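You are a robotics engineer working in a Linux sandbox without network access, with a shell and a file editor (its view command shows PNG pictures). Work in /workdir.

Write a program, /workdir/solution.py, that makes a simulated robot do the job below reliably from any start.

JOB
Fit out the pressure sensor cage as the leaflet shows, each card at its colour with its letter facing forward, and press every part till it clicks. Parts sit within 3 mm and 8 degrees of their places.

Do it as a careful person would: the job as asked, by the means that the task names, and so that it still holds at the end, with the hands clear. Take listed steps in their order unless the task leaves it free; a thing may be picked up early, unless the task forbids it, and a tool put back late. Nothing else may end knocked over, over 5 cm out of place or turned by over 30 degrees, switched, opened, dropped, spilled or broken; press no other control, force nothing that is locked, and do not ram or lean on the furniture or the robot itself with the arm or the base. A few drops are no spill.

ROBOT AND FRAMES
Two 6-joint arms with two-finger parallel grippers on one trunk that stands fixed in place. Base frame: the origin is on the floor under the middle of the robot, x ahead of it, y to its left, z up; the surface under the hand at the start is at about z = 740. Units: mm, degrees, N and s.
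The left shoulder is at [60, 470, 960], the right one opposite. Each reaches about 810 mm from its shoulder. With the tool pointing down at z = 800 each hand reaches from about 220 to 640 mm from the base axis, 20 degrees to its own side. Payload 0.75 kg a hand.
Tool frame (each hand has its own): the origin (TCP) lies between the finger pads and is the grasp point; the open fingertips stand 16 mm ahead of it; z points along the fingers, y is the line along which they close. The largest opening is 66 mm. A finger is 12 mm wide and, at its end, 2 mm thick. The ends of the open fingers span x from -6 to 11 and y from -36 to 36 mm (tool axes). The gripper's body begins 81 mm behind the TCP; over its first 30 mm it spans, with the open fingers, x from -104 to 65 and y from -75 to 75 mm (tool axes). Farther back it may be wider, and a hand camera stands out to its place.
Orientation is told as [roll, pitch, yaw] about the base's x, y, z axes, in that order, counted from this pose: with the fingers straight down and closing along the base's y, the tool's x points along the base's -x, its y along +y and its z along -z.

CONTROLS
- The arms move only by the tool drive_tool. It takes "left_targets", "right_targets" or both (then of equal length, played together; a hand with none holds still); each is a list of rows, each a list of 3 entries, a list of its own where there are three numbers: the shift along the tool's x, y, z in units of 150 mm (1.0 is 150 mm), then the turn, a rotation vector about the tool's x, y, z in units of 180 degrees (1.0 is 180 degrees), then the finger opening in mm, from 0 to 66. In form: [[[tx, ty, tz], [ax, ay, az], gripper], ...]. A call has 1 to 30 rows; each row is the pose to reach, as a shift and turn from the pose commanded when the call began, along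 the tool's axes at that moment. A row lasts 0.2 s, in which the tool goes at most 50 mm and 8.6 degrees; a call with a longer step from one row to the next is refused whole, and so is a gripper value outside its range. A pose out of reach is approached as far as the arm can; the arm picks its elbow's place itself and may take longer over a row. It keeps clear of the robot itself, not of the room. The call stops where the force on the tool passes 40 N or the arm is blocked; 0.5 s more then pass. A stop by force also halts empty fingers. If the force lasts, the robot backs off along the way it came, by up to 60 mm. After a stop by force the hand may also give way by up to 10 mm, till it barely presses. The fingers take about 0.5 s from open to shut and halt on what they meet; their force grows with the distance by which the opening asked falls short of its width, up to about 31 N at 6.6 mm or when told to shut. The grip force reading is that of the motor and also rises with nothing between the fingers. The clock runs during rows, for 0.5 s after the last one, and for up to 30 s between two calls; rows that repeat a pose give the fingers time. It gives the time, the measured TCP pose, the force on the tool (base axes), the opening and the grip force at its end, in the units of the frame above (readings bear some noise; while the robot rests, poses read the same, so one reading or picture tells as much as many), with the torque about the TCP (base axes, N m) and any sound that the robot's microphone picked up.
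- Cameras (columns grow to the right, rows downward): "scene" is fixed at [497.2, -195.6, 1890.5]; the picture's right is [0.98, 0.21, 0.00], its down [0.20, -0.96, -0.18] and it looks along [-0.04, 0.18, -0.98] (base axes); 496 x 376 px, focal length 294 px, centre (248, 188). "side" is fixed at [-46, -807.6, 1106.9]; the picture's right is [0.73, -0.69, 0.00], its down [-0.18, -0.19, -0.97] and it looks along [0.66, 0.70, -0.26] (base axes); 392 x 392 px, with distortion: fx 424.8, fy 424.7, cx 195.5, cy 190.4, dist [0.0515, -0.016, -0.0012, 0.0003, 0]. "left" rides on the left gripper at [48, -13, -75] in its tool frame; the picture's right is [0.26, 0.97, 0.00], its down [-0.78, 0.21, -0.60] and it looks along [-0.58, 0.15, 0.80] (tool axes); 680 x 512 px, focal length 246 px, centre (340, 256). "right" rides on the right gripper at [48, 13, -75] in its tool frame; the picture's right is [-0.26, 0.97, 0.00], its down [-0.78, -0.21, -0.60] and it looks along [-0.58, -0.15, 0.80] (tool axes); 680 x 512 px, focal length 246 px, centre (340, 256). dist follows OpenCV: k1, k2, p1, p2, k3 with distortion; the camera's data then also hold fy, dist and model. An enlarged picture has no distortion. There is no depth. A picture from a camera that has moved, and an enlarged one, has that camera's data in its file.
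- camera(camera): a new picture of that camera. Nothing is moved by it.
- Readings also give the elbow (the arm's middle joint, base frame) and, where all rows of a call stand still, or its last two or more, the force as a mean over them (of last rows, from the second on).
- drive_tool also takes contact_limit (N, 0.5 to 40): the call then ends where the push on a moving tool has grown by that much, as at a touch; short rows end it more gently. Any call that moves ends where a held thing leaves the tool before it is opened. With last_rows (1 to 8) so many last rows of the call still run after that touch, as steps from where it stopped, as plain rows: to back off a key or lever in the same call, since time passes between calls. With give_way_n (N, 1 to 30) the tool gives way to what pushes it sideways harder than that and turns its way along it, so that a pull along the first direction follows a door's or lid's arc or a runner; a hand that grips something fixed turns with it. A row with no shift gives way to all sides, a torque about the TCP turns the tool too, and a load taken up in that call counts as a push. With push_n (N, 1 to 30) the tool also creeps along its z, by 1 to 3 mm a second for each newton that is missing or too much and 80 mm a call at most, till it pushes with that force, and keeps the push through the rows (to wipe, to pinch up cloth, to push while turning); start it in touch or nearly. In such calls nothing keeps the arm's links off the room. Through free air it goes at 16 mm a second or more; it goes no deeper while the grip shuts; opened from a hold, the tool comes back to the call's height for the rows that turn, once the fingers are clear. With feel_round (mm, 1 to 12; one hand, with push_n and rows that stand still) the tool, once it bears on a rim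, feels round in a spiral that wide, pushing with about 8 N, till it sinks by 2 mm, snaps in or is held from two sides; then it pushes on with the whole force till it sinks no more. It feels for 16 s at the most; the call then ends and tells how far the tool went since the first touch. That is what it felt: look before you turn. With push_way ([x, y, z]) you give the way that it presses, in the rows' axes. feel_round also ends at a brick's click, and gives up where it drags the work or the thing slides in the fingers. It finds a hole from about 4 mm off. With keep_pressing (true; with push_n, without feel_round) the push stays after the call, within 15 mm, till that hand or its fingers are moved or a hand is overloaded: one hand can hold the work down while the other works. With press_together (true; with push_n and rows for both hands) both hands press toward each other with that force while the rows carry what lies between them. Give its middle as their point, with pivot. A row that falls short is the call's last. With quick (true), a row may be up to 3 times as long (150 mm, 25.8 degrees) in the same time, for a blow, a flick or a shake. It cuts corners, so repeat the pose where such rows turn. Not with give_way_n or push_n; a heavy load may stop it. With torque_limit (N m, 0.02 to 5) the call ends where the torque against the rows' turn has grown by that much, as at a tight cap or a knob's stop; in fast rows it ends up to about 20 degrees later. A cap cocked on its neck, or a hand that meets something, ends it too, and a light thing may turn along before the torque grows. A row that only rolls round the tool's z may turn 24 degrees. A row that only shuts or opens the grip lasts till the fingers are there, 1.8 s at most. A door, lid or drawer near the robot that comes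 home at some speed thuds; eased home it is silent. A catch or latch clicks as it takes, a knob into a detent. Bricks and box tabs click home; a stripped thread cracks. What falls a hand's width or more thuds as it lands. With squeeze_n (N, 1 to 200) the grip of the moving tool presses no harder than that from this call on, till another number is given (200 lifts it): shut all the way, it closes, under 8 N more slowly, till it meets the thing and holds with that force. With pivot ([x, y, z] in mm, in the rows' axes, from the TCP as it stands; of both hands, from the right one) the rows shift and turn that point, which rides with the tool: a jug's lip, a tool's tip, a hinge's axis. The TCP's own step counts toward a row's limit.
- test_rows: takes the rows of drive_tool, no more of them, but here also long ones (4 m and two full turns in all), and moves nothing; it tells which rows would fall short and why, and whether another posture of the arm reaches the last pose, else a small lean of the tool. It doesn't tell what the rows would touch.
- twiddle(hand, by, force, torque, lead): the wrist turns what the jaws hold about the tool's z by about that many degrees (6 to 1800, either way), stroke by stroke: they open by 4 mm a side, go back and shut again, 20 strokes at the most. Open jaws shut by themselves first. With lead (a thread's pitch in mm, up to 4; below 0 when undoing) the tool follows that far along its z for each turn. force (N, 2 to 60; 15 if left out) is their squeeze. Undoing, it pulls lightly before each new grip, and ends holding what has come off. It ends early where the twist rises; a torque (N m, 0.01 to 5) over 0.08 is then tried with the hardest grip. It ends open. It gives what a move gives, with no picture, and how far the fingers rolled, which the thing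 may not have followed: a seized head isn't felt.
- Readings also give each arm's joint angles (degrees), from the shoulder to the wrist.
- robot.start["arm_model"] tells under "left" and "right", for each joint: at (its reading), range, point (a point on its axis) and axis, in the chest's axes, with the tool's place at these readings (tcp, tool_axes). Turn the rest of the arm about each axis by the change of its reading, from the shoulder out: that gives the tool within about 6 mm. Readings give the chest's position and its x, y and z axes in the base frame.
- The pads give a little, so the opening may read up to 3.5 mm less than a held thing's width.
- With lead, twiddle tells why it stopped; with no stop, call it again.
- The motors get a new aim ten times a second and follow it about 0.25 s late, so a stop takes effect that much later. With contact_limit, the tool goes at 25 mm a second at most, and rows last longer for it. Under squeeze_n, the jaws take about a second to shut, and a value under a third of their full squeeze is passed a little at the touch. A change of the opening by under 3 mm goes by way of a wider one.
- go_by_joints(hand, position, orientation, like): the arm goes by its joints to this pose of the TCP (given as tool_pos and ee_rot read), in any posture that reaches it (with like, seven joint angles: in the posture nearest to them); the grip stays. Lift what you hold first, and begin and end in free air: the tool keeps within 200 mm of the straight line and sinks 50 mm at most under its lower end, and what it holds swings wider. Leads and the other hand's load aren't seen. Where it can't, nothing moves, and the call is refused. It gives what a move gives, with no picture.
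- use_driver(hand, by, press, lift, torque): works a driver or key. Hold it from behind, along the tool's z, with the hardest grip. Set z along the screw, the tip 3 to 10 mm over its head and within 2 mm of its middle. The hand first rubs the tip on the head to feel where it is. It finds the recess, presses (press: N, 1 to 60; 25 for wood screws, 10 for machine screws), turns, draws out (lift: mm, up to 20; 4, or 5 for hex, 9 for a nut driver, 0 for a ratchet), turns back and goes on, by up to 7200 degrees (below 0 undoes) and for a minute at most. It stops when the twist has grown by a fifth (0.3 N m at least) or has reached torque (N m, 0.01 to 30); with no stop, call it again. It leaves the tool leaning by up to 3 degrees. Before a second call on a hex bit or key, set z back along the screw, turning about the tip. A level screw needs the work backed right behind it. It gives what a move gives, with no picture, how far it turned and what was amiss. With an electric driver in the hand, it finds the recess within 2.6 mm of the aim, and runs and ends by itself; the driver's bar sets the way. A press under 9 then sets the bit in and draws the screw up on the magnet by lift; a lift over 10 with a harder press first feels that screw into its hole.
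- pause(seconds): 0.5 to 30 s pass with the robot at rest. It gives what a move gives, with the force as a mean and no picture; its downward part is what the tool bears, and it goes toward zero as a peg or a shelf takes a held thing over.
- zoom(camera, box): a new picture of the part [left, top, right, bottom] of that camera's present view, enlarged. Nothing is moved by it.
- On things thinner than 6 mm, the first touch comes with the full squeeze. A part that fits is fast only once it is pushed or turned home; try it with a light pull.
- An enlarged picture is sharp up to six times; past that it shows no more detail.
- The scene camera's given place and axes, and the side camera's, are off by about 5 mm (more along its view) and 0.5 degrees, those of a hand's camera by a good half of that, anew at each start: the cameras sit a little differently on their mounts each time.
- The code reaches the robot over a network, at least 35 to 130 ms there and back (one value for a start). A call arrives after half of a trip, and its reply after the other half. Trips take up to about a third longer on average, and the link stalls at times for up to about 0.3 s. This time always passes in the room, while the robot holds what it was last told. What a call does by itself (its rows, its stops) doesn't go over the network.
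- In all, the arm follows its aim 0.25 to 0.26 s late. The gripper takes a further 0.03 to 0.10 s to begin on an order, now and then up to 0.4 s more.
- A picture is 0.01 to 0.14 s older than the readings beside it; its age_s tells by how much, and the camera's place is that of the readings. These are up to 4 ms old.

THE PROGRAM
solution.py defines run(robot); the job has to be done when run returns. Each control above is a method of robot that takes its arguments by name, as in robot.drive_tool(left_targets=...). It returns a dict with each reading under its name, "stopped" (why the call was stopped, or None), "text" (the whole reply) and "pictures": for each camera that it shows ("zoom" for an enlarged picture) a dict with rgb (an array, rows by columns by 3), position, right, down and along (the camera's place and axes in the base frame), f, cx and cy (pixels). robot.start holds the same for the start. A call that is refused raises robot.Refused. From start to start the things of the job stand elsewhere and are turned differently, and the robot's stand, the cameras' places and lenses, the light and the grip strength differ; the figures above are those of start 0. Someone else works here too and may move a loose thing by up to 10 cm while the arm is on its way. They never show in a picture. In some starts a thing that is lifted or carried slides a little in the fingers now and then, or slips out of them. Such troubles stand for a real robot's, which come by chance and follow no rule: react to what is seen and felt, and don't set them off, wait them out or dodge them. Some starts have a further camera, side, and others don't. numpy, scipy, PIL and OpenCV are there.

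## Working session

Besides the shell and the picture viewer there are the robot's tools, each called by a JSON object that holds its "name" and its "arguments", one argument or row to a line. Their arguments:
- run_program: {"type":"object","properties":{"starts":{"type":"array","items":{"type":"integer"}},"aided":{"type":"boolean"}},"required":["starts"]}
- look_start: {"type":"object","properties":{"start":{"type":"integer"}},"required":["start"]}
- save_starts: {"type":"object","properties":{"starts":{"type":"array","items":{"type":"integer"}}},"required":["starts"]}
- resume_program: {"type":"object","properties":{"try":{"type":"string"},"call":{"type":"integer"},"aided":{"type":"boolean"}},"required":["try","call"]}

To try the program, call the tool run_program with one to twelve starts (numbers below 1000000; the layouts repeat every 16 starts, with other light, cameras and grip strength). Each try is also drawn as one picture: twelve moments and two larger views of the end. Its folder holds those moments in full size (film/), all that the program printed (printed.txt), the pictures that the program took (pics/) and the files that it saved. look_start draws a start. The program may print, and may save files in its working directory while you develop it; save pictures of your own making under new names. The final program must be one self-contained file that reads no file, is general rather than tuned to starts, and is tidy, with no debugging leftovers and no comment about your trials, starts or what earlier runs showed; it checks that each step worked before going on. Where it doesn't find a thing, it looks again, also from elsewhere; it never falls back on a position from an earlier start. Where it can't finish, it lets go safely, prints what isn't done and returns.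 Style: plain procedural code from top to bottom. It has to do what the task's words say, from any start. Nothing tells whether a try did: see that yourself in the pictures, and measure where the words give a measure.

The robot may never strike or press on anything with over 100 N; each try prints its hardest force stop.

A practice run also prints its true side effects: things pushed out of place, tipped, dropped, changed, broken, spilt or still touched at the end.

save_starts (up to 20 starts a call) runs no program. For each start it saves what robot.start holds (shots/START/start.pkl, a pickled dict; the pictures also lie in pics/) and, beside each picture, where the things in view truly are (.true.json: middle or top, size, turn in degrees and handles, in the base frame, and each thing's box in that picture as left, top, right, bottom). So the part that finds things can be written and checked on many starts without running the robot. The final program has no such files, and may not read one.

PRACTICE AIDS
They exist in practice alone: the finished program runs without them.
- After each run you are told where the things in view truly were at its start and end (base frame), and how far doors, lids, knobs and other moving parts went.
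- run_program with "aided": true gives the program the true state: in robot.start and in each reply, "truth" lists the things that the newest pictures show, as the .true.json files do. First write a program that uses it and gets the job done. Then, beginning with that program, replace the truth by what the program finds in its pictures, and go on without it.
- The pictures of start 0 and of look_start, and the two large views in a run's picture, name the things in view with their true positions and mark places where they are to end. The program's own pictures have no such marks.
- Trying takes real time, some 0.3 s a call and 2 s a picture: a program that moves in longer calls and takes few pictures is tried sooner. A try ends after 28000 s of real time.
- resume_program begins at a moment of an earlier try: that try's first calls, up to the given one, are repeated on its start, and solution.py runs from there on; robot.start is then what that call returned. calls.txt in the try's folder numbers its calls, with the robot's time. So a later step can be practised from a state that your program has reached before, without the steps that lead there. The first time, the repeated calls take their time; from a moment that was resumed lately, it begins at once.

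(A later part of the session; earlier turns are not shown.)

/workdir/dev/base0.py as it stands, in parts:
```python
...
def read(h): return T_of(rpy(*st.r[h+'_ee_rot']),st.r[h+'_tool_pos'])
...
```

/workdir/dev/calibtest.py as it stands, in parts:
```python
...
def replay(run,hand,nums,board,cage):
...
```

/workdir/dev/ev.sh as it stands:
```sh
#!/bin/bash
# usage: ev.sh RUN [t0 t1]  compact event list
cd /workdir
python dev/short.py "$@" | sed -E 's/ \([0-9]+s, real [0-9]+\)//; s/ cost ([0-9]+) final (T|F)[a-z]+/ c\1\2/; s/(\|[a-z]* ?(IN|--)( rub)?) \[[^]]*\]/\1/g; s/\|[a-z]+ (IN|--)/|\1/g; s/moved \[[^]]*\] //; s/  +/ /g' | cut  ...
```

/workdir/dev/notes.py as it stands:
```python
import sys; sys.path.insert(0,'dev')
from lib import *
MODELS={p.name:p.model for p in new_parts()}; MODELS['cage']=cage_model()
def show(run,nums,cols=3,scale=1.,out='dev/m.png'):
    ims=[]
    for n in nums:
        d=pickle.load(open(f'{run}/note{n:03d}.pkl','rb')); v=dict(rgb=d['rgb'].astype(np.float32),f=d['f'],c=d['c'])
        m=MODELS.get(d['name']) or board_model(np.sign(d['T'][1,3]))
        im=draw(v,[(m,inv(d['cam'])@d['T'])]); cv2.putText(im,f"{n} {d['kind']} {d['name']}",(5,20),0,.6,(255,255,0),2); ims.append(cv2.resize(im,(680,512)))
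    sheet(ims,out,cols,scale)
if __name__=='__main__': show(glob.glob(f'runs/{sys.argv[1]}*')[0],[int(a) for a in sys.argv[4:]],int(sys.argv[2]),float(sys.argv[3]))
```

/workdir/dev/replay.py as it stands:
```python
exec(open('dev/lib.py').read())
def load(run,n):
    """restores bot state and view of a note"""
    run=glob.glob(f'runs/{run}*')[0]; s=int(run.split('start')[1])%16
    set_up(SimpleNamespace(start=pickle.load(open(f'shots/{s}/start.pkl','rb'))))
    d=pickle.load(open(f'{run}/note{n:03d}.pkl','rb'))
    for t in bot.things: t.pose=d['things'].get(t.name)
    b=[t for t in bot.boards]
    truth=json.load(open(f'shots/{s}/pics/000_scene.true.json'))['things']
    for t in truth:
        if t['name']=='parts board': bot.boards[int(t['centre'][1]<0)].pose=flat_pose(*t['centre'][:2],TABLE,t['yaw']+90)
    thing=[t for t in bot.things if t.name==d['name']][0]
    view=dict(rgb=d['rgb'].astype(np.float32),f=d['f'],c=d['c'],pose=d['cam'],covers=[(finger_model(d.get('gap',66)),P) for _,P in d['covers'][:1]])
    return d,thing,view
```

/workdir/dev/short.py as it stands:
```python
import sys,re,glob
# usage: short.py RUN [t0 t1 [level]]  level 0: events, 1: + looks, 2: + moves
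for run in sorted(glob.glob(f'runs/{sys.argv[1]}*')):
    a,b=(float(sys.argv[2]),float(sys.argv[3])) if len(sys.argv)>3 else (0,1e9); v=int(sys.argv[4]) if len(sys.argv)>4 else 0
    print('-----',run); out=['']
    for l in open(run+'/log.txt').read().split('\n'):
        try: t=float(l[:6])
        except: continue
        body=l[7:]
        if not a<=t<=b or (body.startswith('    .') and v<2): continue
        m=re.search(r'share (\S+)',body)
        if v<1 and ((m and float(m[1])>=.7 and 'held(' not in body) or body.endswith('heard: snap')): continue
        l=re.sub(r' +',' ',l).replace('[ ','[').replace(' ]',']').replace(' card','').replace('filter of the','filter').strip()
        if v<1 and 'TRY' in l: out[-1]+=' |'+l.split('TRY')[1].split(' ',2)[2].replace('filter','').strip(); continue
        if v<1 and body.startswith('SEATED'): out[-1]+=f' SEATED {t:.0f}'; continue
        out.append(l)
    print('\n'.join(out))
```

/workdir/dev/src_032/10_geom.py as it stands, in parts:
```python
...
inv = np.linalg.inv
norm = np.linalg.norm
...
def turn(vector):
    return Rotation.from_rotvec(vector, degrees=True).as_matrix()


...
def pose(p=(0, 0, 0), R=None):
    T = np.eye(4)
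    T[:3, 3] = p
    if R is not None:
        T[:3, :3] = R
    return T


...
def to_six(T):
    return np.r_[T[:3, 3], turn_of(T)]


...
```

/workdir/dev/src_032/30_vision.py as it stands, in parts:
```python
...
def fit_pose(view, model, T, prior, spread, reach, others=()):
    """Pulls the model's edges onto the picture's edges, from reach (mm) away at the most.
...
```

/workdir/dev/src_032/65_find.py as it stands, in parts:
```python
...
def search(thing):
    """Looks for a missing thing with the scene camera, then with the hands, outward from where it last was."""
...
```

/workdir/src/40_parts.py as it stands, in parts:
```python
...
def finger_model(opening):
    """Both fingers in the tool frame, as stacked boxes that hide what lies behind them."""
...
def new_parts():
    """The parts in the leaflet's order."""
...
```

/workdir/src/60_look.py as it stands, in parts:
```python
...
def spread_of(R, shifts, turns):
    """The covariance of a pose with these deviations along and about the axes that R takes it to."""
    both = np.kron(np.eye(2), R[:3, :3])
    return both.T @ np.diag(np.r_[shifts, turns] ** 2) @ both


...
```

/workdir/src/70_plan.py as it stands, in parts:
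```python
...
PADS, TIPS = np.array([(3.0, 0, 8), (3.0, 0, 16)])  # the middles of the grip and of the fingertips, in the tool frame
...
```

```bash
cd /workdir; for s in 96 97 99 100; do echo "== $s"; grep -E "DROP|DRAG|== .*cost [0-9]{3}|TROUBLE|None \(" runs/033_start$s/log.txt | grep -v slipped | sed -E 's/, real [0-9]+//' | cut -c1-150 | uniq -f1 | head -42; done
```

```text
== 96
  81.5 TROUBLE the filter of the blue card is not where it was
 264.9 DROP yellow card [445. 196. 801.]
 300.4 DRAG []
 300.4 DRAGGED yellow card [-32. -14.  -5.] level 13
 300.4 == yellow card left cost 206 final False w 26.0 tilts 1 0 to [374. 298.] (41s)
 489.1 DROP blue card [426. 219. 783.]
 524.6 DRAG []
 524.6 DRAGGED blue card [-37.   4.   0.] level 18
 524.6 == blue card left cost 214 final False w 44.0 tilts 0 0 to [378. 333.] (37s)
 703.0 DROP lock bar [ 489. -249.  844.]
 755.0 DRAG []
 755.0 DRAGGED lock bar [31. 16. -1.] level 0
 755.0 == lock bar right cost 140 final False w 11.6 tilts 0 0 to [ 327. -200.] (22s)
 970.4 DROP filter of the red card [ 500. -241.  827.]
1063.1 DRAG [180]
1063.1 DRAGGED filter of the red card [-6. -4.  2.] level 18
1063.1 == filter of the red card right cost 211 final False w 21.0 tilts 20 40 to [ 347. -353.] (23s)
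1760.5 == filter of the blue card None (10s)
1760.5 TROUBLE there is no way to take the filter of the blue card
1793.2 == filter of the blue card None (5s)
1793.2 TROUBLE there is no way to take the filter of the blue card
1821.0 == filter of the blue card None (5s)
1821.0 TROUBLE there is no way to take the filter of the blue card
1848.4 == filter of the blue card None (5s)
1848.4 TROUBLE there is no way to take the filter of the blue card
1874.7 == filter of the blue card None (5s)
1874.7 TROUBLE there is no way to take the filter of the blue card
1901.0 == filter of the blue card None (5s)
1901.0 TROUBLE there is no way to take the filter of the blue card
1926.9 == filter of the blue card None (5s)
1926.9 TROUBLE there is no way to take the filter of the blue card
1953.2 == filter of the blue card None (5s)
1953.2 TROUBLE there is no way to take the filter of the blue card
1979.7 == filter of the blue card None (5s)
1979.7 TROUBLE there is no way to take the filter of the blue card
2006.5 == filter of the blue card None (5s)
2006.5 TROUBLE there is no way to take the filter of the blue card
2034.6 == filter of the blue card None (5s)
2034.6 TROUBLE there is no way to take the filter of the blue card
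2062.1 == filter of the blue card None (5s)
2062.1 TROUBLE there is no way to take the filter of the blue card
== 97
 249.6 DROP green card [529. 178. 799.]
 291.7 DRAG []
 291.7 DRAGGED green card [-43.  19. -28.] level 13
 291.7 == green card left cost 186 final False w 44.0 tilts 40 50 to [364. 303.] (39s)
 409.9 DROP blue card [471. 185. 792.]
 443.3 DRAG []
 443.3 DRAGGED blue card [-31.  17.  -3.] level 18
 443.3 == blue card left cost 197 final False w 44.0 tilts 39 50 to [499.  18.] (39s)
 637.7 DROP filter of the red card [ 440. -227.  833.]
 703.8 DRAG []
 703.8 DRAGGED filter of the red card [-25. -24.  -5.] level 18
 703.8 == filter of the red card right cost 186 final False w 21.0 tilts 0 0 to [ 352. -312.] (31s)
1005.8 DROP fuse carrier [ 451. -245.  824.]
1046.4 DRAG [210]
1046.4 DRAGGED fuse carrier [ 3. -4. -0.] level 18
1046.4 == fuse carrier right cost 185 final False w 19.0 tilts 31 60 to [ 354. -309.] (46s)
== 99
 178.4 DROP yellow card [432. 245. 794.]
 216.1 DRAG []
 216.1 DRAGGED yellow card [-15. -27.  -0.] level 18
 216.1 == yellow card left cost 214 final False w 44.0 tilts 0 0 to [378. 333.] (36s)
 460.6 TROUBLE the yellow card does not come to rest over its seat
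 481.3 == yellow card left cost 111 final False w 44.0 tilts 1 0 to [458. 115.] (13s)
 671.2 DROP black card [448. 234. 816.]
 717.7 DRAG []
 717.7 DRAGGED black card [-37.  21.   1.] level 0
 717.7 == black card left cost 171 final False w 44.0 tilts 50 40 to [361. 305.] (41s)
 867.9 DROP filter of the red card [ 433. -240.  840.]
 932.8 DRAG [270]
 932.8 DRAGGED filter of the red card [-0.  1. -0.] level 0
 932.8 == filter of the red card right cost 178 final False w 21.0 tilts 4 0 to [ 345. -281.] (27s)
1220.7 DROP filter of the yellow card [428. 218. 835.]
1284.6 DRAG []
1284.6 DRAGGED filter of the yellow card [-45. -34. -13.] level 13
1284.6 == filter of the yellow card right cost 186 final False w 33.4 tilts 3 0 to [ 339. -284.] (24s)
1393.2 DROP filter of the green card [ 488. -248.  821.]
1437.8 DRAG []
1437.8 DRAGGED filter of the green card [-21. -24.  -7.] level 18
1437.8 == filter of the green card right cost 191 final False w 39.017874644353 tilts 1 0 to [ 340. -285.] (26s)
1723.5 DROP terminal block [431. 215. 814.]
1767.2 DRAG [150]
1767.2 DRAGGED terminal block [-9. 11. -9.] level 13
1767.2 == terminal block left cost 198 final False w 32.0 tilts 30 60 to [351. 311.] (16s)
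1900.1 DROP fuse carrier [ 496. -215.  820.]
1949.4 DRAG [150]
1949.4 DRAGGED fuse carrier [-3. -4.  0.] level 18
1949.4 == fuse carrier right cost 186 final False w 19.0 tilts 33 60 to [ 356. -306.] (45s)
== 100
 173.5 DROP red card [486. 250. 781.]
 221.0 DRAG []
 221.0 DRAGGED red card [-41.  25.  -0.] level 13
 221.0 == red card left cost 167 final False w 18.0 tilts 0 0 to [394. 328.] (45s)
 339.3 DROP yellow card [443. 218. 781.]
 383.1 TROUBLE the fingers did not get round the yellow card
 385.3 == yellow card left cost 196 final False w 18.0 tilts 0 0 to [374. 349.] (47s)
 642.5 DROP lock bar [ 467. -249.  815.]
 701.8 DRAG []
 701.8 DRAGGED lock bar [-13.  -7.  -9.] level 0
 701.8 == lock bar right cost 139 final False w 25.4 tilts 1 0 to [ 298. -348.] (32s)
 815.6 DROP filter of the red card [ 419. -215.  823.]
 888.1 DRAG [240]
 888.1 DRAGGED filter of the red card [ 1. -5. -2.] level 18
 888.1 == filter of the red card right cost 187 final False w 33.4 tilts 2 0 to [ 356. -338.] (43s)
 975.6 TROUBLE the filter of the red card has to be taken anew
1158.8 DROP filter of the blue card [ 469. -252.  834.]
1217.3 DRAG [210]
1217.3 DRAGGED filter of the blue card [-7. -3.  1.] level 0
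1217.3 == filter of the blue card right cost 179 final False w 21.0 tilts 15 20 to [ 350. -308.] (26s)
```

```bash
cd /workdir; dev/ev.sh 033_start96 940 1770 | cut -c1-170 | head -70
```

```text
----- runs/033_start96

970.4 DROP filter red [500. -241. 827.]
973.0 TROUBLE the filter red slipped
986.5 #126 FIND scene filter:None
992.8 #127 inspect filter red share 0.09 at [793.8 -658.4 740.] up 1.0
998.0 #128 inspect filter red share 0.33 at [780.1 -700.4 750.2] up 0.0
998.0 #129 fallen filter red share 0.24 at [850. -628.2 748.8] up 0.2
998.0 #130 fallen filter red share 0.47 at [788. -672.3 752.1] up -0.0
998.0 INSPECTED filter red None
1011.6 #131 inspect filter red share 0.39 at [730.7 -109.4 749.9] up 0.01
1016.5 #132 inspect filter red share 0.27 at [733.7 -122.2 740.3] up 1.0
1016.5 #133 fallen filter red share 0.53 at [744.9 -102.8 746.6] up -0.17
1016.5 #134 fallen filter red share 0.51 at [751.1 -108.2 730.5] up 0.0
1016.5 INSPECTED filter red None
1025.4 #135 FIND hand filter:[485 -254 759]
1027.5 INSPECTED filter red (array([485., -254., 760.]), array([-1. , -0. , 0.01]))
1058.0 #138 inspect filter red share 0.53 at [497.5 -248.9 750.6] up -0.01
1063.1 #139 inspect filter red share 0.41 at [480. -259.1 740.7] up 1.0
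1063.1 INSPECTED filter red (array([479., -258., 762.]), array([-0.81, 0.09, -0.58]))
1063.1 DRAG [180]
1063.1 DRAGGED filter red [-6. -4. 2.] level 18
1063.1 == filter red right c211F w 21.0 tilts 20 40 to [347. -353.]
1110.2 #143 held(0.64) filter red share 0.71 at [349.7 -351.5 768.6] up 0.33
1129.6 #146 inspect filter red share 0.67 at [341.4 -352.7 752.2] up -0.0
1129.6 INSPECTED filter red (array([350., -368., 753.]), array([-1. , -0.01, 0.03]))
1129.6 == filter red right c30T w 21.0 tilts 38 49 to [354. 113.] |IN SEATED 1170
1177.7 INSPECTED filter yellow (array([639., -347., 765.]), array([0.02, 0. , 1.]))
1177.7 == filter yellow right c7T w 21.0 tilts 21 20 to [365. 80.] |IN SEATED 1204
1207.2 #158 inspect filter green share 0.21 at [459.8 -269.4 747.6] up 1.0
1212.3 #159 inspect filter green share 0.33 at [463.4 -294. 747.3] up 1.0
1212.3 #160 fallen filter green share 0.54 at [478.4 -284.1 773.6] up -0.28
1212.3 #161 fallen filter green share 0.56 at [465.8 -298.8 754.5] up -0.55
1212.3 INSPECTED filter green None
1222.0 #162 FIND scene filter:None
1228.3 #163 inspect filter green share 0.09 at [807.3 -657.9 739.9] up 1.0
1233.3 #164 inspect filter green share 0.32 at [771.8 -688.4 748.9] up 0.0
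1233.3 #165 fallen filter green share 0.23 at [906.1 -642.6 746.9] up 0.44
1233.3 #166 fallen filter green share 0.40 at [781.5 -662.7 750.] up -0.09
1233.3 INSPECTED filter green None
1246.5 #167 inspect filter green share 0.35 at [768.8 175.4 751.5] up 0.0
1251.4 #168 inspect filter green share 0.51 at [781.8 211.2 750.1] up -0.0
1251.4 #169 fallen filter green share 0.67 at [785.1 190.1 743.8] up -0.15
1251.4 #170 fallen filter green share 0.62 at [770.2 205. 737.2] up -0.73
1251.4 INSPECTED filter green None
1263.4 #171 FIND hand filter:None
1266.6 #172 inspect filter green share 0.18 at [608.1 -395.1 740.1] up 1.0
1271.6 #173 inspect filter green share 0.09 at [592.7 -391.9 740.] up 1.0
1271.6 #174 fallen filter green share 0.20 at [623.7 -360.9 745.9] up -0.21
1271.6 #175 fallen filter green share 0.36 at [610.4 -394.7 749.3] up -0.17
1271.6 INSPECTED filter green None
1280.8 #176 inspect filter green share 0.32 at [690.2 -362.1 750.6] up 0.01
1285.7 #177 inspect filter green share 0.21 at [687.1 -370.9 740.1] up 1.0
1285.7 #178 fallen filter green share 0.43 at [682.9 -378.3 746.4] up -0.45
1285.7 #179 fallen filter green share 0.43 at [693.7 -360.4 747.] up -0.52
1285.7 INSPECTED filter green None
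1292.3 #180 FIND hand filter:[317 -302 757]
1298.2 INSPECTED filter green (array([317., -301., 757.]), array([-0., -0., 1.]))
1298.2 == filter green right c4T w 21.0 tilts 10 11 to [367. 48.] |-- rub |IN rub SEATED 1342
1345.7 #187 inspect filter blue share 0.18 at [335.9 -263.5 741.6] up 1.0
1350.8 #188 inspect filter blue share 0.00 at [310.6 -299.7 741.5] up 1.0
1350.8 #190 fallen filter blue share 0.12 at [343. -252.9 746.5] up -0.01
1350.8 INSPECTED filter blue None
1360.3 #191 FIND scene filter:None
1365.9 #192 inspect filter blue share 0.12 at [190.2 -619.1 739.8] up 1.0
1371.3 #193 inspect filter blue share 0.39 at [164.8 -595.3 750.3] up -0.0
1371.3 #194 fallen filter blue share 0.54 at [157.6 -605. 803.7] up 0.3
1371.3 #195 fallen filter blue share 0.39 at [164.6 -595.3 749.6] up -0.01
1371.3 INSPECTED filter blue None
1385.2 #196 inspect filter blue share 0.00 at [336.7 14.3 740.] up 1.0
```

View /workdir/runs/033_start96/film.png

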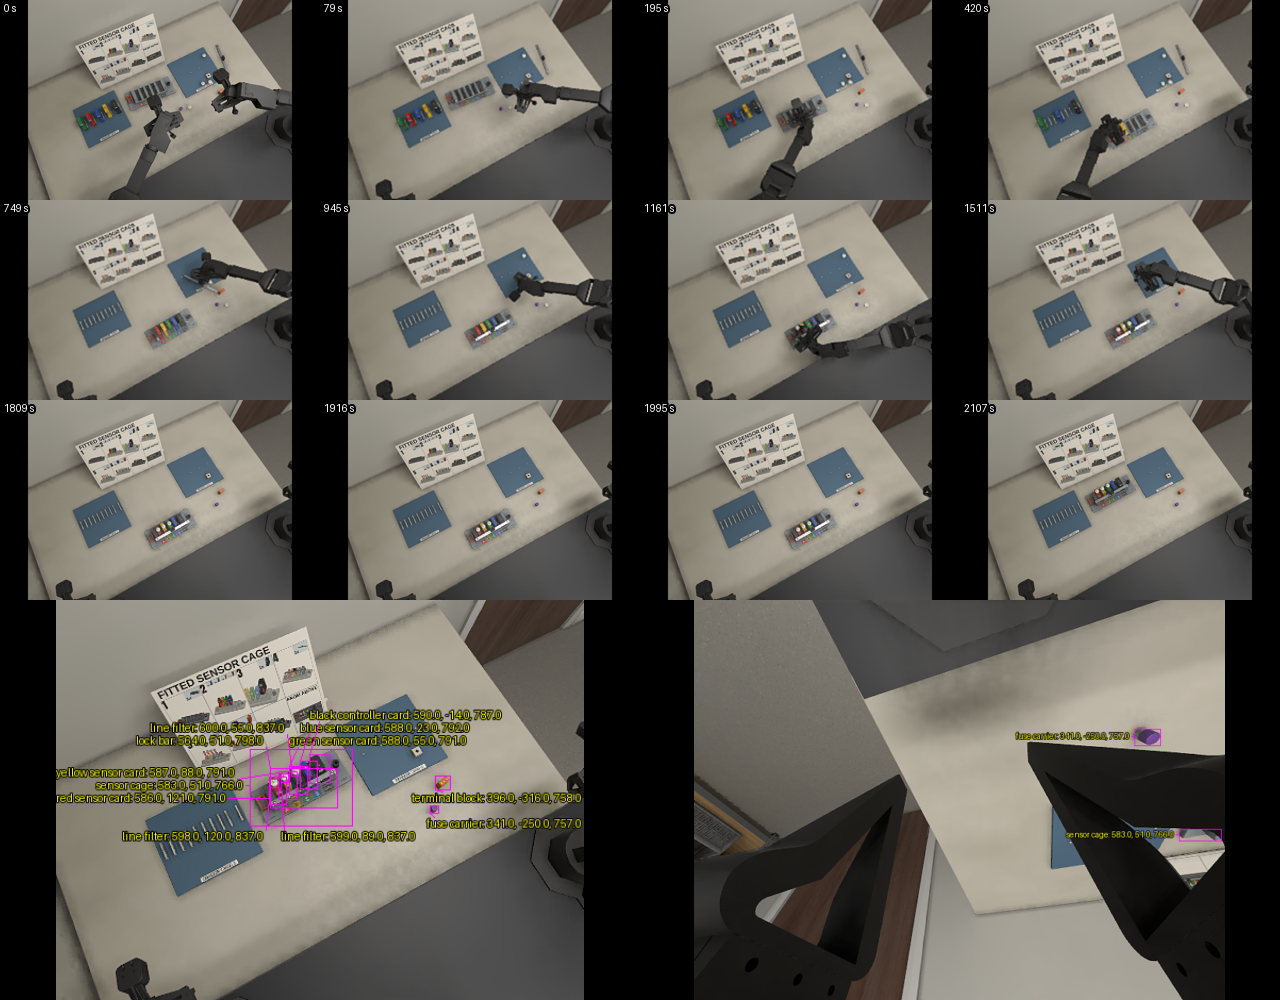

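```bash
cd /workdir; python dev/short.py 033_start99 380 462 2 | grep -v "    \. " | cut -c1-150 | head -40; grep -B9 "TROUBLE the fingers did not" runs/033_start100/log.txt | cut -c1-160; grep -B9 "has to be taken" runs/033_start100/log.txt | cut -c1-160
```

```text
----- runs/033_start99

380.0 . l dip/enter 1 [361.6 91.4 842.3] F [0.8 -0.6 0.7] w 43.2 miss [-0.19 0.06 0.02 -0.06]
380.8 . l dip/enter 1 [361.1 92.1 840.1] F [1. -1. 3.] w 43.2 miss [-1.46 0.12 -2.21 -0.06]
381.5 . l dip/enter 1 [361.2 91.9 840.] F [-1.2 1.3 6.6] w 43.2 miss [-1.12 0.01 -2.29 0.04]
384.5 . l rub/rub 12 [361.9 90.8 839.7] F [-0.4 0. 8.3] w 43.2 miss [0.46 -0.25 -2.55 0.33]
385.3 . l dip/enter 1 [362. 90.4 839.6] F [-0.2 1. 8.2] w 43.2 miss [1.11 -0.47 -2.62 0.43]
385.3 TRY yellow -- rub [1.1 -0.5 -2.6]
386.1 . l move/enter 1 [361. 94.9 843.9] F [0.6 -0.9 -2.] w 43.2 miss [-1.65 1.53 1.65 -0.33]
386.9 . l nudge/enter 1 [360.9 92.5 845.] F [0.3 0.1 -1.4] w 43.2 miss [0.84 -0.3 2.84 0.11]
387.6 . l dip/enter 1 [359.8 93.7 841.3] F [-0.1 1.7 2.7] w 43.2 miss [-1.75 -0.36 -0.91 0.06]
388.4 . l dip/enter 1 [359.9 93.7 841.] F [-0.1 -0.3 3.9] w 43.2 miss [-1.85 -0.53 -1.16 0.55]
391.4 . l rub/rub 12 [360.2 92.5 840.6] F [-0.6 0.4 6.1] w 43.2 miss [-0.8 -1.22 -1.53 0.65]
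392.2 . l dip/enter 1 [360.4 92.3 840.6] F [-1.9 1.6 6.] w 43.2 miss [-0.78 -1.21 -1.53 0.76]
392.2 TRY yellow -- rub [-0.8 -1.2 -1.5]
393.1 . l move/enter 1 [360.1 88.9 846.8] F [2.9 -2. -1.7] w 43.2 miss [1.01 -0.97 4.57 -0.05]
393.9 . l nudge/enter 1 [360.5 88.7 846.9] F [-0.1 -0.7 -0.2] w 43.2 miss [1.79 -0.67 4.68 -0.]
394.7 . l nudge/enter 1 [360.9 90. 845.1] F [-0.3 1.4 0.4] w 43.2 miss [0.55 0.33 2.87 0.19]
395.5 . l dip/enter 1 [359.5 91.4 841.1] F [0. 1.4 4.4] w 43.2 miss [-2.26 -0. -1.16 0.04]
396.3 . l dip/enter 1 [359.8 91.4 840.8] F [-1.7 3.2 9.3] w 43.2 miss [-2.09 -0.07 -1.42 0.28]
399.3 . l rub/rub 12 [360.6 90.5 840.3] F [0.1 0. 7.2] w 43.2 miss [-0.91 -0.55 -1.82 0.97]
400.1 . l dip/enter 1 [360.6 90.5 840.4] F [-1.9 1.5 7.4] w 43.2 miss [-0.99 -0.64 -1.71 0.92]
400.1 TRY yellow -- rub [-1. -0.6 -1.7]
401.1 . l move/enter 1 [361.8 91.5 843.2] F [1.9 -2.5 -1.] w 43.2 miss [0.34 -1.09 0.97 -0.12]
401.8 . l nudge/enter 1 [363.1 92.1 846.6] F [2.6 -3.3 -1.4] w 43.2 miss [1.44 0.72 4.37 0.04]
402.6 . l dip/enter 1 [362. 92.8 841.7] F [0.2 -0.9 0.1] w 43.2 miss [-0.38 -0.03 -0.54 -0.12]
403.4 . l dip/enter 1 [361.9 92.7 840.3] F [-1.9 1.5 4.6] w 43.2 miss [-0.45 -0.27 -1.94 -0.18]
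404.2 . l dip/enter 1 [362.2 92.1 840.1] F [-4. 2.9 8.8] w 43.2 miss [0.19 -0.56 -2.13 -0.33]
407.2 . l rub/rub 12 [363.2 90.5 839.7] F [-0.2 0.8 6.4] w 43.2 miss [2.22 -0.7 -2.52 -0.08]
407.9 . l dip/enter 1 [363.1 90.4 839.7] F [-1.9 0.3 6.4] w 43.2 miss [2.2 -0.84 -2.53 -0.18]
407.9 TRY yellow -- rub [2.2 -0.8 -2.5]
409.3 . l move/travel 4 [359. 95.3 906.3] F [0.4 0.1 -2.4] w 43.2 miss [-4.7 -0.81 64.06 -1.47] sag [-0.6 -0.6 -0.9 0.4 0.4 -0.8]
409.3 #51 held(0.78) yellow share 0.85 moved [-0.3 2.1 2.1 1.7 0. 0.1] at [348.9 84.4 840.1] up 1.0
409.3 #52 look cage share 0.81 moved [0.3 -0.8 0.3 0. -0.1 0.] at [348.6 39.9 739.5] up 1.0
412.1 . l move/travel 4 [364.7 86.1 857.6] F [0.8 0.1 1.2] w 43.2 miss [8.67 -3.18 15.76 -1.41] sag [-0.4 -0.9 0.5 -0.2 0. 0.3]
412.1 #53 held yellow share 0.88 moved [-0.1 0.8 0.8 0.5 -0. 0.1] at [355.2 73.3 792.5] up 1.0
412.1 #54 look cage share 0.79 moved [-0.3 0.6 -0.2 0. 0. 0.] at [348.2 40.5 739.3] up 1.0
413.8 . l move/enter 2 [360.4 90.6 844.] F [1. -0.7 1.5] w 43.2 miss [1.92 0.33 4.93 -0.18]
414.6 . l dip/enter 1 [360.4 90.4 840.6] F [0. 0.5 2.5] w 43.2 miss [1.93 -0.04 1.55 -0.06]
415.5 . l dip/enter 1 [361.5 90.7 839.4] F [-0.9 0.3 5.] w 43.2 miss [2.7 0.68 0.51 0.13]
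 375.6     . l move/travel 4 [482.1 142.7 846.1] F [-3.7  3.5  0.1] w 3.6  sag [ 0.  -1.2  0.1 -0.  -0.4 -0.2]
 375.6 #39 look yellow card share 0.91 moved [-0.4  0.1 -0.1  0.2  0.   0.2] at [468.9 181.9 773.9] up 0.0
 376.9     . l move/approach 3 [483.1 141.9 833.1] F [1.1 0.4 1. ] w 3.6 
 377.7     . l nudge/settle 1 [481.  143.4 829.6] F [ 1.  -1.   0.9] w 3.6 
 378.9     . l move/approach 3 [481.3 143.6 817.3] F [ 0.8 -1.1  1.9] w 3.6 
 380.1     . l move/approach 3 [482.4 142.6 806.9] F [ 0.1 -0.6  3.5] w 3.4 
 380.9     . l nudge/settle 1 [482.5 142.3 805.8] F [ 0.5 -1.9  5.2] w 3.3 
 381.7     . l nudge/settle 1 [479.9 145.1 799.1] F [ 1.  -2.1  6.1] w 3.5 
 383.1     . l move/back_off 4 [474.8 149.9 832.9] F [-0.2  0.1 -1.7] w 3.5  sag [ 0.2 -1.1 -0.5 -0.1 -0.1 -0.1]
 383.1 TROUBLE the fingers did not get round the yellow card
 965.2     . r nudge/settle 1 [ 425.3 -155.8  792.3] F [0.2 0.1 0.6] w 32.7 
 966.4     . r move/approach 3 [ 420.8 -154.8  781.2] F [0.3 0.5 1.4] w 32.7 
 967.7     . r move/approach 3 [ 414.8 -155.6  766.1] F [0.3 0.  0.8] w 32.7 
 969.3     . r set_opening/grip 4 [ 414.5 -155.4  765.5] F [2.  0.6 4.6] w 19.6 
 970.5     . RESYNC right [ 0.   -0.26  0.    0.    0.    0.  ]
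 970.5     . r move/take 3 [ 413.  -156.1  785.5] F [ 1.9  1.  -2.5] w 19.6 
 975.6     . r move/travel 16 [345.5 104.9 863.9] F [0.3 1.2 1.6] w 19.6  sag [ 0.1 -1.7  0.3 -0.8 -0.1  0.7]
 975.6 #103 held(0.67) filter of the red card share 0.91 moved [-5.3 -1.9  0.1 -6.  16.8  0. ] at [352.  106.3 841.1] up 0.95
 975.6 #104 look cage share 0.87 moved [ 1.  -0.4 -0.1 -0.4  0.7 -0.2] at [344.4  36.4 740.6] up 1.0
 975.6 TROUBLE the filter of the red card has to be taken anew
```

```bash
cd /workdir; export OMP_NUM_THREADS=1; grep -E "#|==|TRY|LIFT|TROUBLE|SEATED" runs/033_start99/log.txt | awk '$1>215 && $1<680' | cut -c1-140 | grep -v "look cage" | head -70; python dev/notes.py 033_start99 3 0.75 41 43 45 47 51 53
```

```text
 216.1 #27 inspect yellow card share 0.99 moved [-1.8 -3.3 -0.  -0.1  0.4  0. ] at [414.8 167.2 748.9] up 0.0
 216.1 == yellow card left cost 214 final False w 44.0 tilts 0 0 to [378. 333.] (36s, real 299)
 247.7 #28 look yellow card share 0.95 moved [-0.3  0.1  0.2 -0.2 -0.1  0.1] at [414.5 167.3 749.1] up 0.01
 257.8 #29 held yellow card share 0.97 moved [-0.4  0.1  1.  -0.2  0.5 -0.4] at [346.6 298.7 778.2] up -0.0
 264.0 #30 look yellow card share 0.93 moved [ 0.1 -0.8  0.   0.2 -0.2  1. ] at [344.1 299.9 749. ] up 0.01
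 266.8 #31 inspect yellow card share 0.89 moved [ 0.6 -0.5 -0.5 -1.1 -0.5 -0.2] at [344.7 299.4 748.5] up 0.0
 266.8 == yellow card left cost 67 final True w 44.0 tilts 40 50 to [362.  90.] (14s, real 346)
 287.6 #32 look yellow card share 0.85 moved [-1.1  0.8  0.3  0.7  0.3  0.3] at [343.6 300.2 748.9] up 0.0
 304.9 #33 held(0.77) yellow card share 0.80 moved [-0.5 -0.   0.6 -0.2  0.3  0.1] at [353.4  77.1 844.6] up 1.0
 308.1 #35 held(0.74) yellow card share 0.83 moved [  2.5 -25.2  -3.1 -19.9  -1.9  -0.4] at [355.6  52.5 782.5] up 0.94
 313.0 #37 held(0.76) yellow card share 0.78 moved [ 0.1 -0.7 -1.3 -0.4  0.1  0. ] at [347.9  82.  839.4] up 1.0
 316.0 #39 held yellow card share 0.84 moved [-0.   0.4  0.   0.3 -0.   0.1] at [355.   72.7 793.7] up 1.0
 322.5   TRY yellow IN  [-1.7 -0.3 -3.1]
 325.7 #41 held(0.74) yellow card share 0.78 moved [-0.1  0.9  0.5  0.6  0.1 -0. ] at [353.6  78.6 765.4] up 1.0
 325.7   LIFT OUT
 331.2 #43 held(0.80) yellow card share 0.87 moved [-0.2  0.7  3.5  0.  -0.5 -0. ] at [356.1  87.5 841.4] up 1.0
 334.0 #45 held(0.76) yellow card share 0.85 moved [-0.2  1.5  5.1  0.5  0.2 -0.2] at [353.5  83.3 792.9] up 1.0
 343.6   TRY yellow -- rub [ 1.6 -0.5 -0.2]
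 352.4   TRY yellow -- rub [ 2.3 -0.6 -0.8]
 362.8   TRY yellow -- rub [ 2.8 -0.7 -0.8]
 370.6   TRY yellow -- rub [-0.2 -0.2  0.2]
 372.2 #47 held yellow card share 0.85 moved [ 0.3 -1.5 -3.  -0.6  0.1  0.3] at [350.4  80.6 837.5] up 1.0
 374.4 #49 held yellow card share 0.84 moved [-0.   0.7  0.9  0.3  0.1 -0.3] at [356.4  76.3 793.1] up 1.0
 385.3   TRY yellow -- rub [ 1.1 -0.5 -2.6]
 392.2   TRY yellow -- rub [-0.8 -1.2 -1.5]
 400.1   TRY yellow -- rub [-1.  -0.6 -1.7]
 407.9   TRY yellow -- rub [ 2.2 -0.8 -2.5]
 409.3 #51 held(0.78) yellow card share 0.85 moved [-0.3  2.1  2.1  1.7  0.   0.1] at [348.9  84.4 840.1] up 1.0
 412.1 #53 held yellow card share 0.88 moved [-0.1  0.8  0.8  0.5 -0.   0.1] at [355.2  73.3 792.5] up 1.0
 420.2   TRY yellow -- rub [ 5.5 -0.2 -0.1]
 428.8   TRY yellow -- rub [ 8.2 -4.7 -2.4]
 439.0   TRY yellow -- rub [ 2.6 -1.5 -0. ]
 445.1   TRY yellow -- rub [ 0.8 -0.9  0.7]
 446.7 #55 held(0.38) yellow card share 0.75 moved [  2.  -16.3  -6.5 -12.7  -1.1   0.1] at [351.7  64.9 833.4] up 0.98
 449.7 #57 held(0.66) yellow card share 0.68 moved [ 0.1 -0.1  0.  -0.2  0.1 -0.1] at [351.2  80.3 841.6] up 1.0
 449.7 #58 look(0.67) cage share 0.67 moved [-0.2 -0.4  0.9 -0.1  0.2  0. ] at [348.4  40.1 740.1] up 1.0
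 452.7 #59 held(0.77) yellow card share 0.89 moved [-3.8 29.7 14.4 27.7  2.6  0.9] at [352.9  98.6 817.9] up 0.9
 457.6 #61 held(0.68) yellow card share 0.70 moved [-0.3 -0.   0.3 -0.2  0.3 -0.2] at [353.9  74.2 849.2] up 1.0
 460.6 #63 held(0.71) yellow card share 0.82 moved [  2.3 -22.9  -2.7 -18.3  -1.8  -0.3] at [356.3  53.7 786.7] up 0.95
 460.6 TROUBLE the yellow card does not come to rest over its seat
 460.6 #65 held yellow card share 0.83 moved [ 0.   0.  -1.   0.4 -0.  -0. ] at [356.3  53.8 785.8] up 0.95
 478.9 #66 look(0.25) yellow card share 0.25 moved [14.2 -4.8  0.8  0.1  0.1  5.6] at [353.3 298.1 740.8] up 1.0
 481.3 #67 inspect yellow card share 0.97 moved [ 20.2 -10.6   9.6 -42.7 -80.5   3.6] at [359.3 292.3 749.6] up -0.02
 481.3 == yellow card left cost 111 final False w 44.0 tilts 1 0 to [458. 115.] (13s, real 600)
 497.6 #68 look yellow card share 0.94 moved [-0.1  0.3  0.2  0.6  0.9 -0.1] at [359.2 292.5 749.8] up -0.0
 509.6 #69 held yellow card share 0.92 moved [ 0.8 -0.1  0.3 -0.1 -0.1  0.5] at [496.5  79.4 769.9] up 0.01
 516.9 #70 look yellow card share 0.95 moved [ 1.6 -1.3 -0.1  0.1  0.1 -0. ] at [495.5  74.9 748.9] up 0.0
 518.4 #71 inspect yellow card share 0.92 moved [ 0.4 -0.3  0.  -0.4 -0.1 -0.1] at [495.9  74.6 749. ] up -0.0
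 518.4 == yellow card left cost 62 final True w 44.0 tilts 35 55 to [361.  93.] (13s, real 642)
 536.9 #72 look yellow card share 0.91 moved [-0.   1.4 -0.1  0.7 -0.1  0.4] at [495.8  76.  748.9] up 0.01
 554.4 #73 held yellow card share 0.91 moved [-0.5  0.6  1.   0.4  0.3  0.1] at [352.4  80.9 845.3] up 1.0
 556.6 #75 held(0.75) yellow card share 0.75 moved [-0.1  0.   0.3 -0.2  0.1 -0.1] at [352.7  77.7 786.7] up 1.0
 562.1   TRY yellow IN  [-0.6 -0.5 -2.9]
 568.8 SEATED yellow card
 574.6 #77 inspect green card share 0.95 moved [ 1.4  4.   0.6 -0.1  0.6 -0.5] at [583.1 470.8 748. ] up 1.0
 574.6 == green card left cost 13 final True w 18.0 tilts 0 1 to [365.  47.] (2s, real 696)
 579.3 #78 look green card share 0.91 moved [-0.8 -0.2  0.3 -0.2  0.4 -0.5] at [582.3 470.6 748.3] up 1.0
 590.8 #79 held green card share 0.93 moved [ 0.8  0.4  0.5  0.4  0.  -0. ] at [359.7  44.1 847.1] up 1.0
 592.6 #81 held green card share 0.93 moved [-0.5 -0.   0.2  0.   0.4  0.2] at [356.4  42.4 791.3] up 1.0
 603.4   TRY green  -- rub [3.3 0.4 1.5]
 609.8   TRY green  IN  [-1.  -0.9 -4. ]
 615.5 SEATED green card
 618.5 #83 inspect blue card share 0.87 moved [ 0.9  2.8  0.9  0.   0.7 -0.9] at [587.  370.7 747.9] up 1.0
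 618.5 == blue card left cost 13 final True w 44.0 tilts 0 0 to [370.  10.] (2s, real 745)
 624.9 #84 look blue card share 0.96 moved [-0.2  0.1  0.2  0.1 -0.1  0.5] at [586.8 370.8 748.2] up 1.0
 636.8 #85 held blue card share 0.84 moved [ 0.4 -0.7 -0.3 -0.2 -0.2 -0.1] at [360.9  10.2 848. ] up 1.0
 638.5 #87 held blue card share 0.90 moved [-0.   0.1 -0.3  0.3  0.1 -0.2] at [360.3  10.5 788.9] up 1.0
 642.3   TRY blue c IN  [-0.1 -0.  -5.7]
 649.0 SEATED blue card
 651.8 #89 inspect black card share 0.89 moved [ 0.4  3.   1.2  1.2  0.8 -0.4] at [590.8 269.6 748.9] up 1.0
```

View /workdir/dev/m.png

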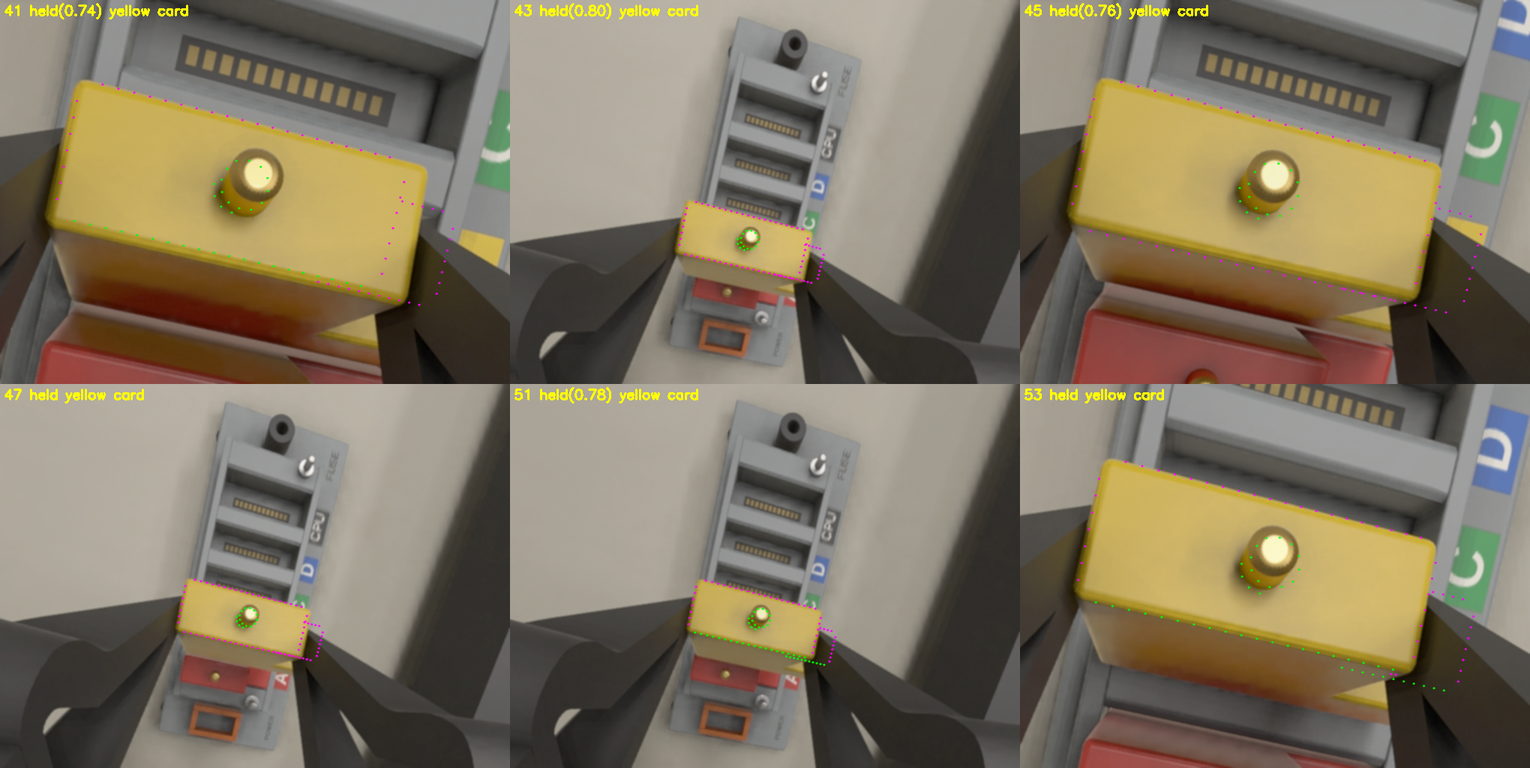

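```bash
cd /workdir; export OMP_NUM_THREADS=1; cat > dev/heldtest.py <<'E'
exec(open('dev/replay.py').read())
MODELS={p.name:p.model for p in new_parts()}
def cases(pat=r'held\('):
    for f in sorted(glob.glob('runs/0[23][0-9]*/log.txt')):
        run=f.split('/')[1]
        if int(run[:3])<26 or run in('032_start85','028_start59'): continue
        w=66
        for l in open(f):
            m=re.search(r' w ([\d.]+)',l)
            if m and '    .' in l: w=float(m[1])
            m=re.search(r'#(\d+) '+pat,l)
            if m: yield run,int(m[1]),w
def get(run,n,w):
    d=pickle.load(open(f'runs/{run}/note{n:03d}.pkl','rb'))
    view=dict(rgb=d['rgb'].astype(np.float32),f=d['f'],c=d['c'],pose=d['cam'],covers=[(finger_model(round(w)),d['covers'][0][1])])
    tool=d['cam']@d['covers'][0][1]; return d,view,inv(tool)@d['was'],inv(d['covers'][0][1])
def one(c):
    d,view,hold,mount=get(*c); fits=[]
    for x,z,angle in [(0,0,0)]+list(product((-6,0,6),(-3,3,9),range(-30,31,10))):
        g=pose(PADS+(x,0,z),turn(angle*Y))@pose(-PADS)@hold; prior=inv(mount)@g
        fits.append(fit_pose(view,MODELS[d['name']],prior,prior,spread_of(g,(3,.7,3),(1.5,5,1.5)),4,view['covers']))
    return c,d['name'],[(f.share,f.evidence,f.pose) for f in fits],inv(mount)@hold
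if __name__=='__main__':
    from multiprocessing import Pool
    R=Pool(2).map(one,list(cases())); pickle.dump(R,open('dev/held.pkl','wb')); print(len(R))
E
time python dev/heldtest.py; cat > dev/t2.py <<'E'
__name__='x'; exec(open('dev/heldtest.py').read())
R=pickle.load(open('dev/held.pkl','rb'))
for c,name,F,prior in R:
    a=int(np.argmax([f[0]-.05*(k>0) for k,f in enumerate(F)])); b=int(np.argmax([f[1]-(k>0)*.05*f[1]/(f[0]-.55) if np.isfinite(f[1]) else -1e9 for k,f in enumerate(F)]))
    def mv(k): e=to_six(inv(prior)@F[k][2]); return f'{F[k][0]:.2f}/{F[k][1]:.0f} {norm(e[:3]):.0f}mm {norm(e[3:]):.0f}d'
    e=to_six(inv(F[a][2])@F[b][2])
    if norm(e[:3])>1.5 or norm(e[3:])>2: print(c[0],c[1],name[:6],'| first',mv(0),'| share',mv(a),'| evid',mv(b))
E
python dev/t2.py
```

```text
113
027_start70 57 black  | first 0.08/-74 0mm 1d | share 0.33/-27 13mm 22d | evid 0.27/-24 23mm 27d
031_start89 59 black  | first 0.71/23 3mm 3d | share 0.76/19 19mm 17d | evid 0.71/23 3mm 3d
031_start89 117 fuse c | first 0.67/9 1mm 0d | share 0.72/10 3mm 9d | evid 0.67/9 1mm 0d
033_start96 53 yellow | first 0.74/25 0mm 0d | share 0.85/21 37mm 31d | evid 0.74/25 0mm 0d
033_start96 55 yellow | first 0.81/16 1mm 0d | share 0.81/16 1mm 0d | evid 0.81/34 32mm 26d
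033_start96 59 yellow | first 0.78/14 4mm 0d | share 0.88/14 11mm 8d | evid 0.82/27 18mm 14d
033_start96 143 filter | first 0.64/11 1mm 1d | share 0.71/14 9mm 19d | evid 0.64/11 1mm 1d
033_start99 35 yellow | first 0.75/25 0mm 0d | share 0.85/20 26mm 20d | evid 0.75/25 0mm 0d
033_start99 37 yellow | first 0.75/13 1mm 0d | share 0.75/13 1mm 0d | evid 0.79/31 25mm 20d
033_start99 41 yellow | first 0.76/11 3mm 2d | share 0.76/11 3mm 2d | evid 0.74/19 18mm 13d
033_start99 45 yellow | first 0.78/11 2mm 2d | share 0.78/11 2mm 2d | evid 0.83/30 13mm 9d
033_start99 51 yellow | first 0.76/12 2mm 0d | share 0.85/17 4mm 1d | evid 0.82/18 3mm 1d
033_start99 57 yellow | first 0.66/8 0mm 0d | share 0.66/8 0mm 0d | evid 0.69/17 33mm 28d
033_start99 63 yellow | first 0.72/20 0mm 0d | share 0.83/19 23mm 18d | evid 0.72/20 0mm 0d
real	0m50.793s
user	1m34.201s
sys	0m0.109s
```

```bash
cd /workdir; export OMP_NUM_THREADS=1; cat > dev/t3.py <<'E'
__name__='x'; exec(open('dev/heldtest.py').read()); __name__='__main__'
from multiprocessing import Pool
C=[c for c in cases('held ') if c[0]>'030']; print(len(C)); R=Pool(2).map(one,C); pickle.dump(R,open('dev/held2.pkl','wb'))
for c,name,F,prior in R:
    b=int(np.argmax([f[1]-(k>0)*.05*f[1]/(f[0]-.55) if np.isfinite(f[1]) else -1e9 for k,f in enumerate(F)]))
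    def mv(k): e=to_six(inv(prior)@F[k][2]); return f'{F[k][0]:.2f}/{F[k][1]:.0f} {norm(e[:3]):.0f}mm {norm(e[3:]):.0f}d'
    e=to_six(inv(F[0][2])@F[b][2])
    if norm(e[:3])>1.5 or norm(e[3:])>2: print(c[0],c[1],name[:6],'| first',mv(0),'| evid',mv(b))
E
time python dev/t3.py
```

```text
526Traceback (most recent call last):
  File "/workdir/dev/t3.py", line 3, in <module>
    C=[c for c in cases('held ') if c[0]>'030']; print(len(C)); R=Pool(2).map(one,C); pickle.dump(R,open('dev/held2.pkl','wb'))
                                                                  ~~~~~~~~~~~^^^^^^^
    return self._map_async(func, iterable, mapstar, chunksize).get()
           ~~~~~~~~~~~~~~~~~~~~~~~~~~~~~~~~~~~~~~~~~~~~~~~~~~~~~~~^^
    raise self._value
    put(task)
    ~~~^^^^^^
    self._send_bytes(_ForkingPickler.dumps(obj))
                     ~~~~~~~~~~~~~~~~~~~~~^^^^^
    cls(buf, protocol).dump(obj)
    ~~~~~~~~~~~~~~~~~~~~~~~^^^^^
_pickle.PicklingError: Can't pickle <function one at 0x7ffae6c32020>: import of module 'x' failed

real	0m0.488s
user	0m0.441s
sys	0m0.050s
```

```bash
cd /workdir; export OMP_NUM_THREADS=1; sed -i "1s/.*/exec(open('dev\/heldtest.py').read().split('if __name__')[0])/" dev/t3.py; time python dev/t3.py
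```

```text
526
030_start77 20 fuse c | first 0.85/15 1mm 0d | evid 0.90/26 2mm 1d
030_start78 52 lock b | first 0.68/51 1mm 1d | evid 0.96/164 4mm 2d
033_start100 31 red ca | first 0.82/21 3mm 2d | evid 0.95/36 6mm 4d
033_start96 30 fuse c | first 0.79/15 2mm 0d | evid 0.84/19 3mm 2d
033_start96 57 yellow | first 0.84/18 0mm 0d | evid 0.92/43 33mm 26d
033_start99 39 yellow | first 0.83/19 0mm 0d | evid 0.82/31 25mm 19d
033_start99 49 yellow | first 0.76/12 1mm 0d | evid 0.84/31 13mm 10d
033_start99 53 yellow | first 0.88/16 1mm 1d | evid 0.82/29 10mm 9d
033_start99 65 yellow | first 0.83/18 1mm 0d | evid 0.75/25 25mm 21d
033_start99 149 filter | first 0.83/32 1mm 0d | evid 0.97/45 2mm 30d
033_start99 166 filter | first 0.87/40 2mm 5d | evid 0.92/46 2mm 18d
033_start99 214 termin | first 0.82/36 1mm 1d | evid 0.92/43 4mm 6d
real	3m41.413s
user	7m18.009s
sys	0m0.299s
```

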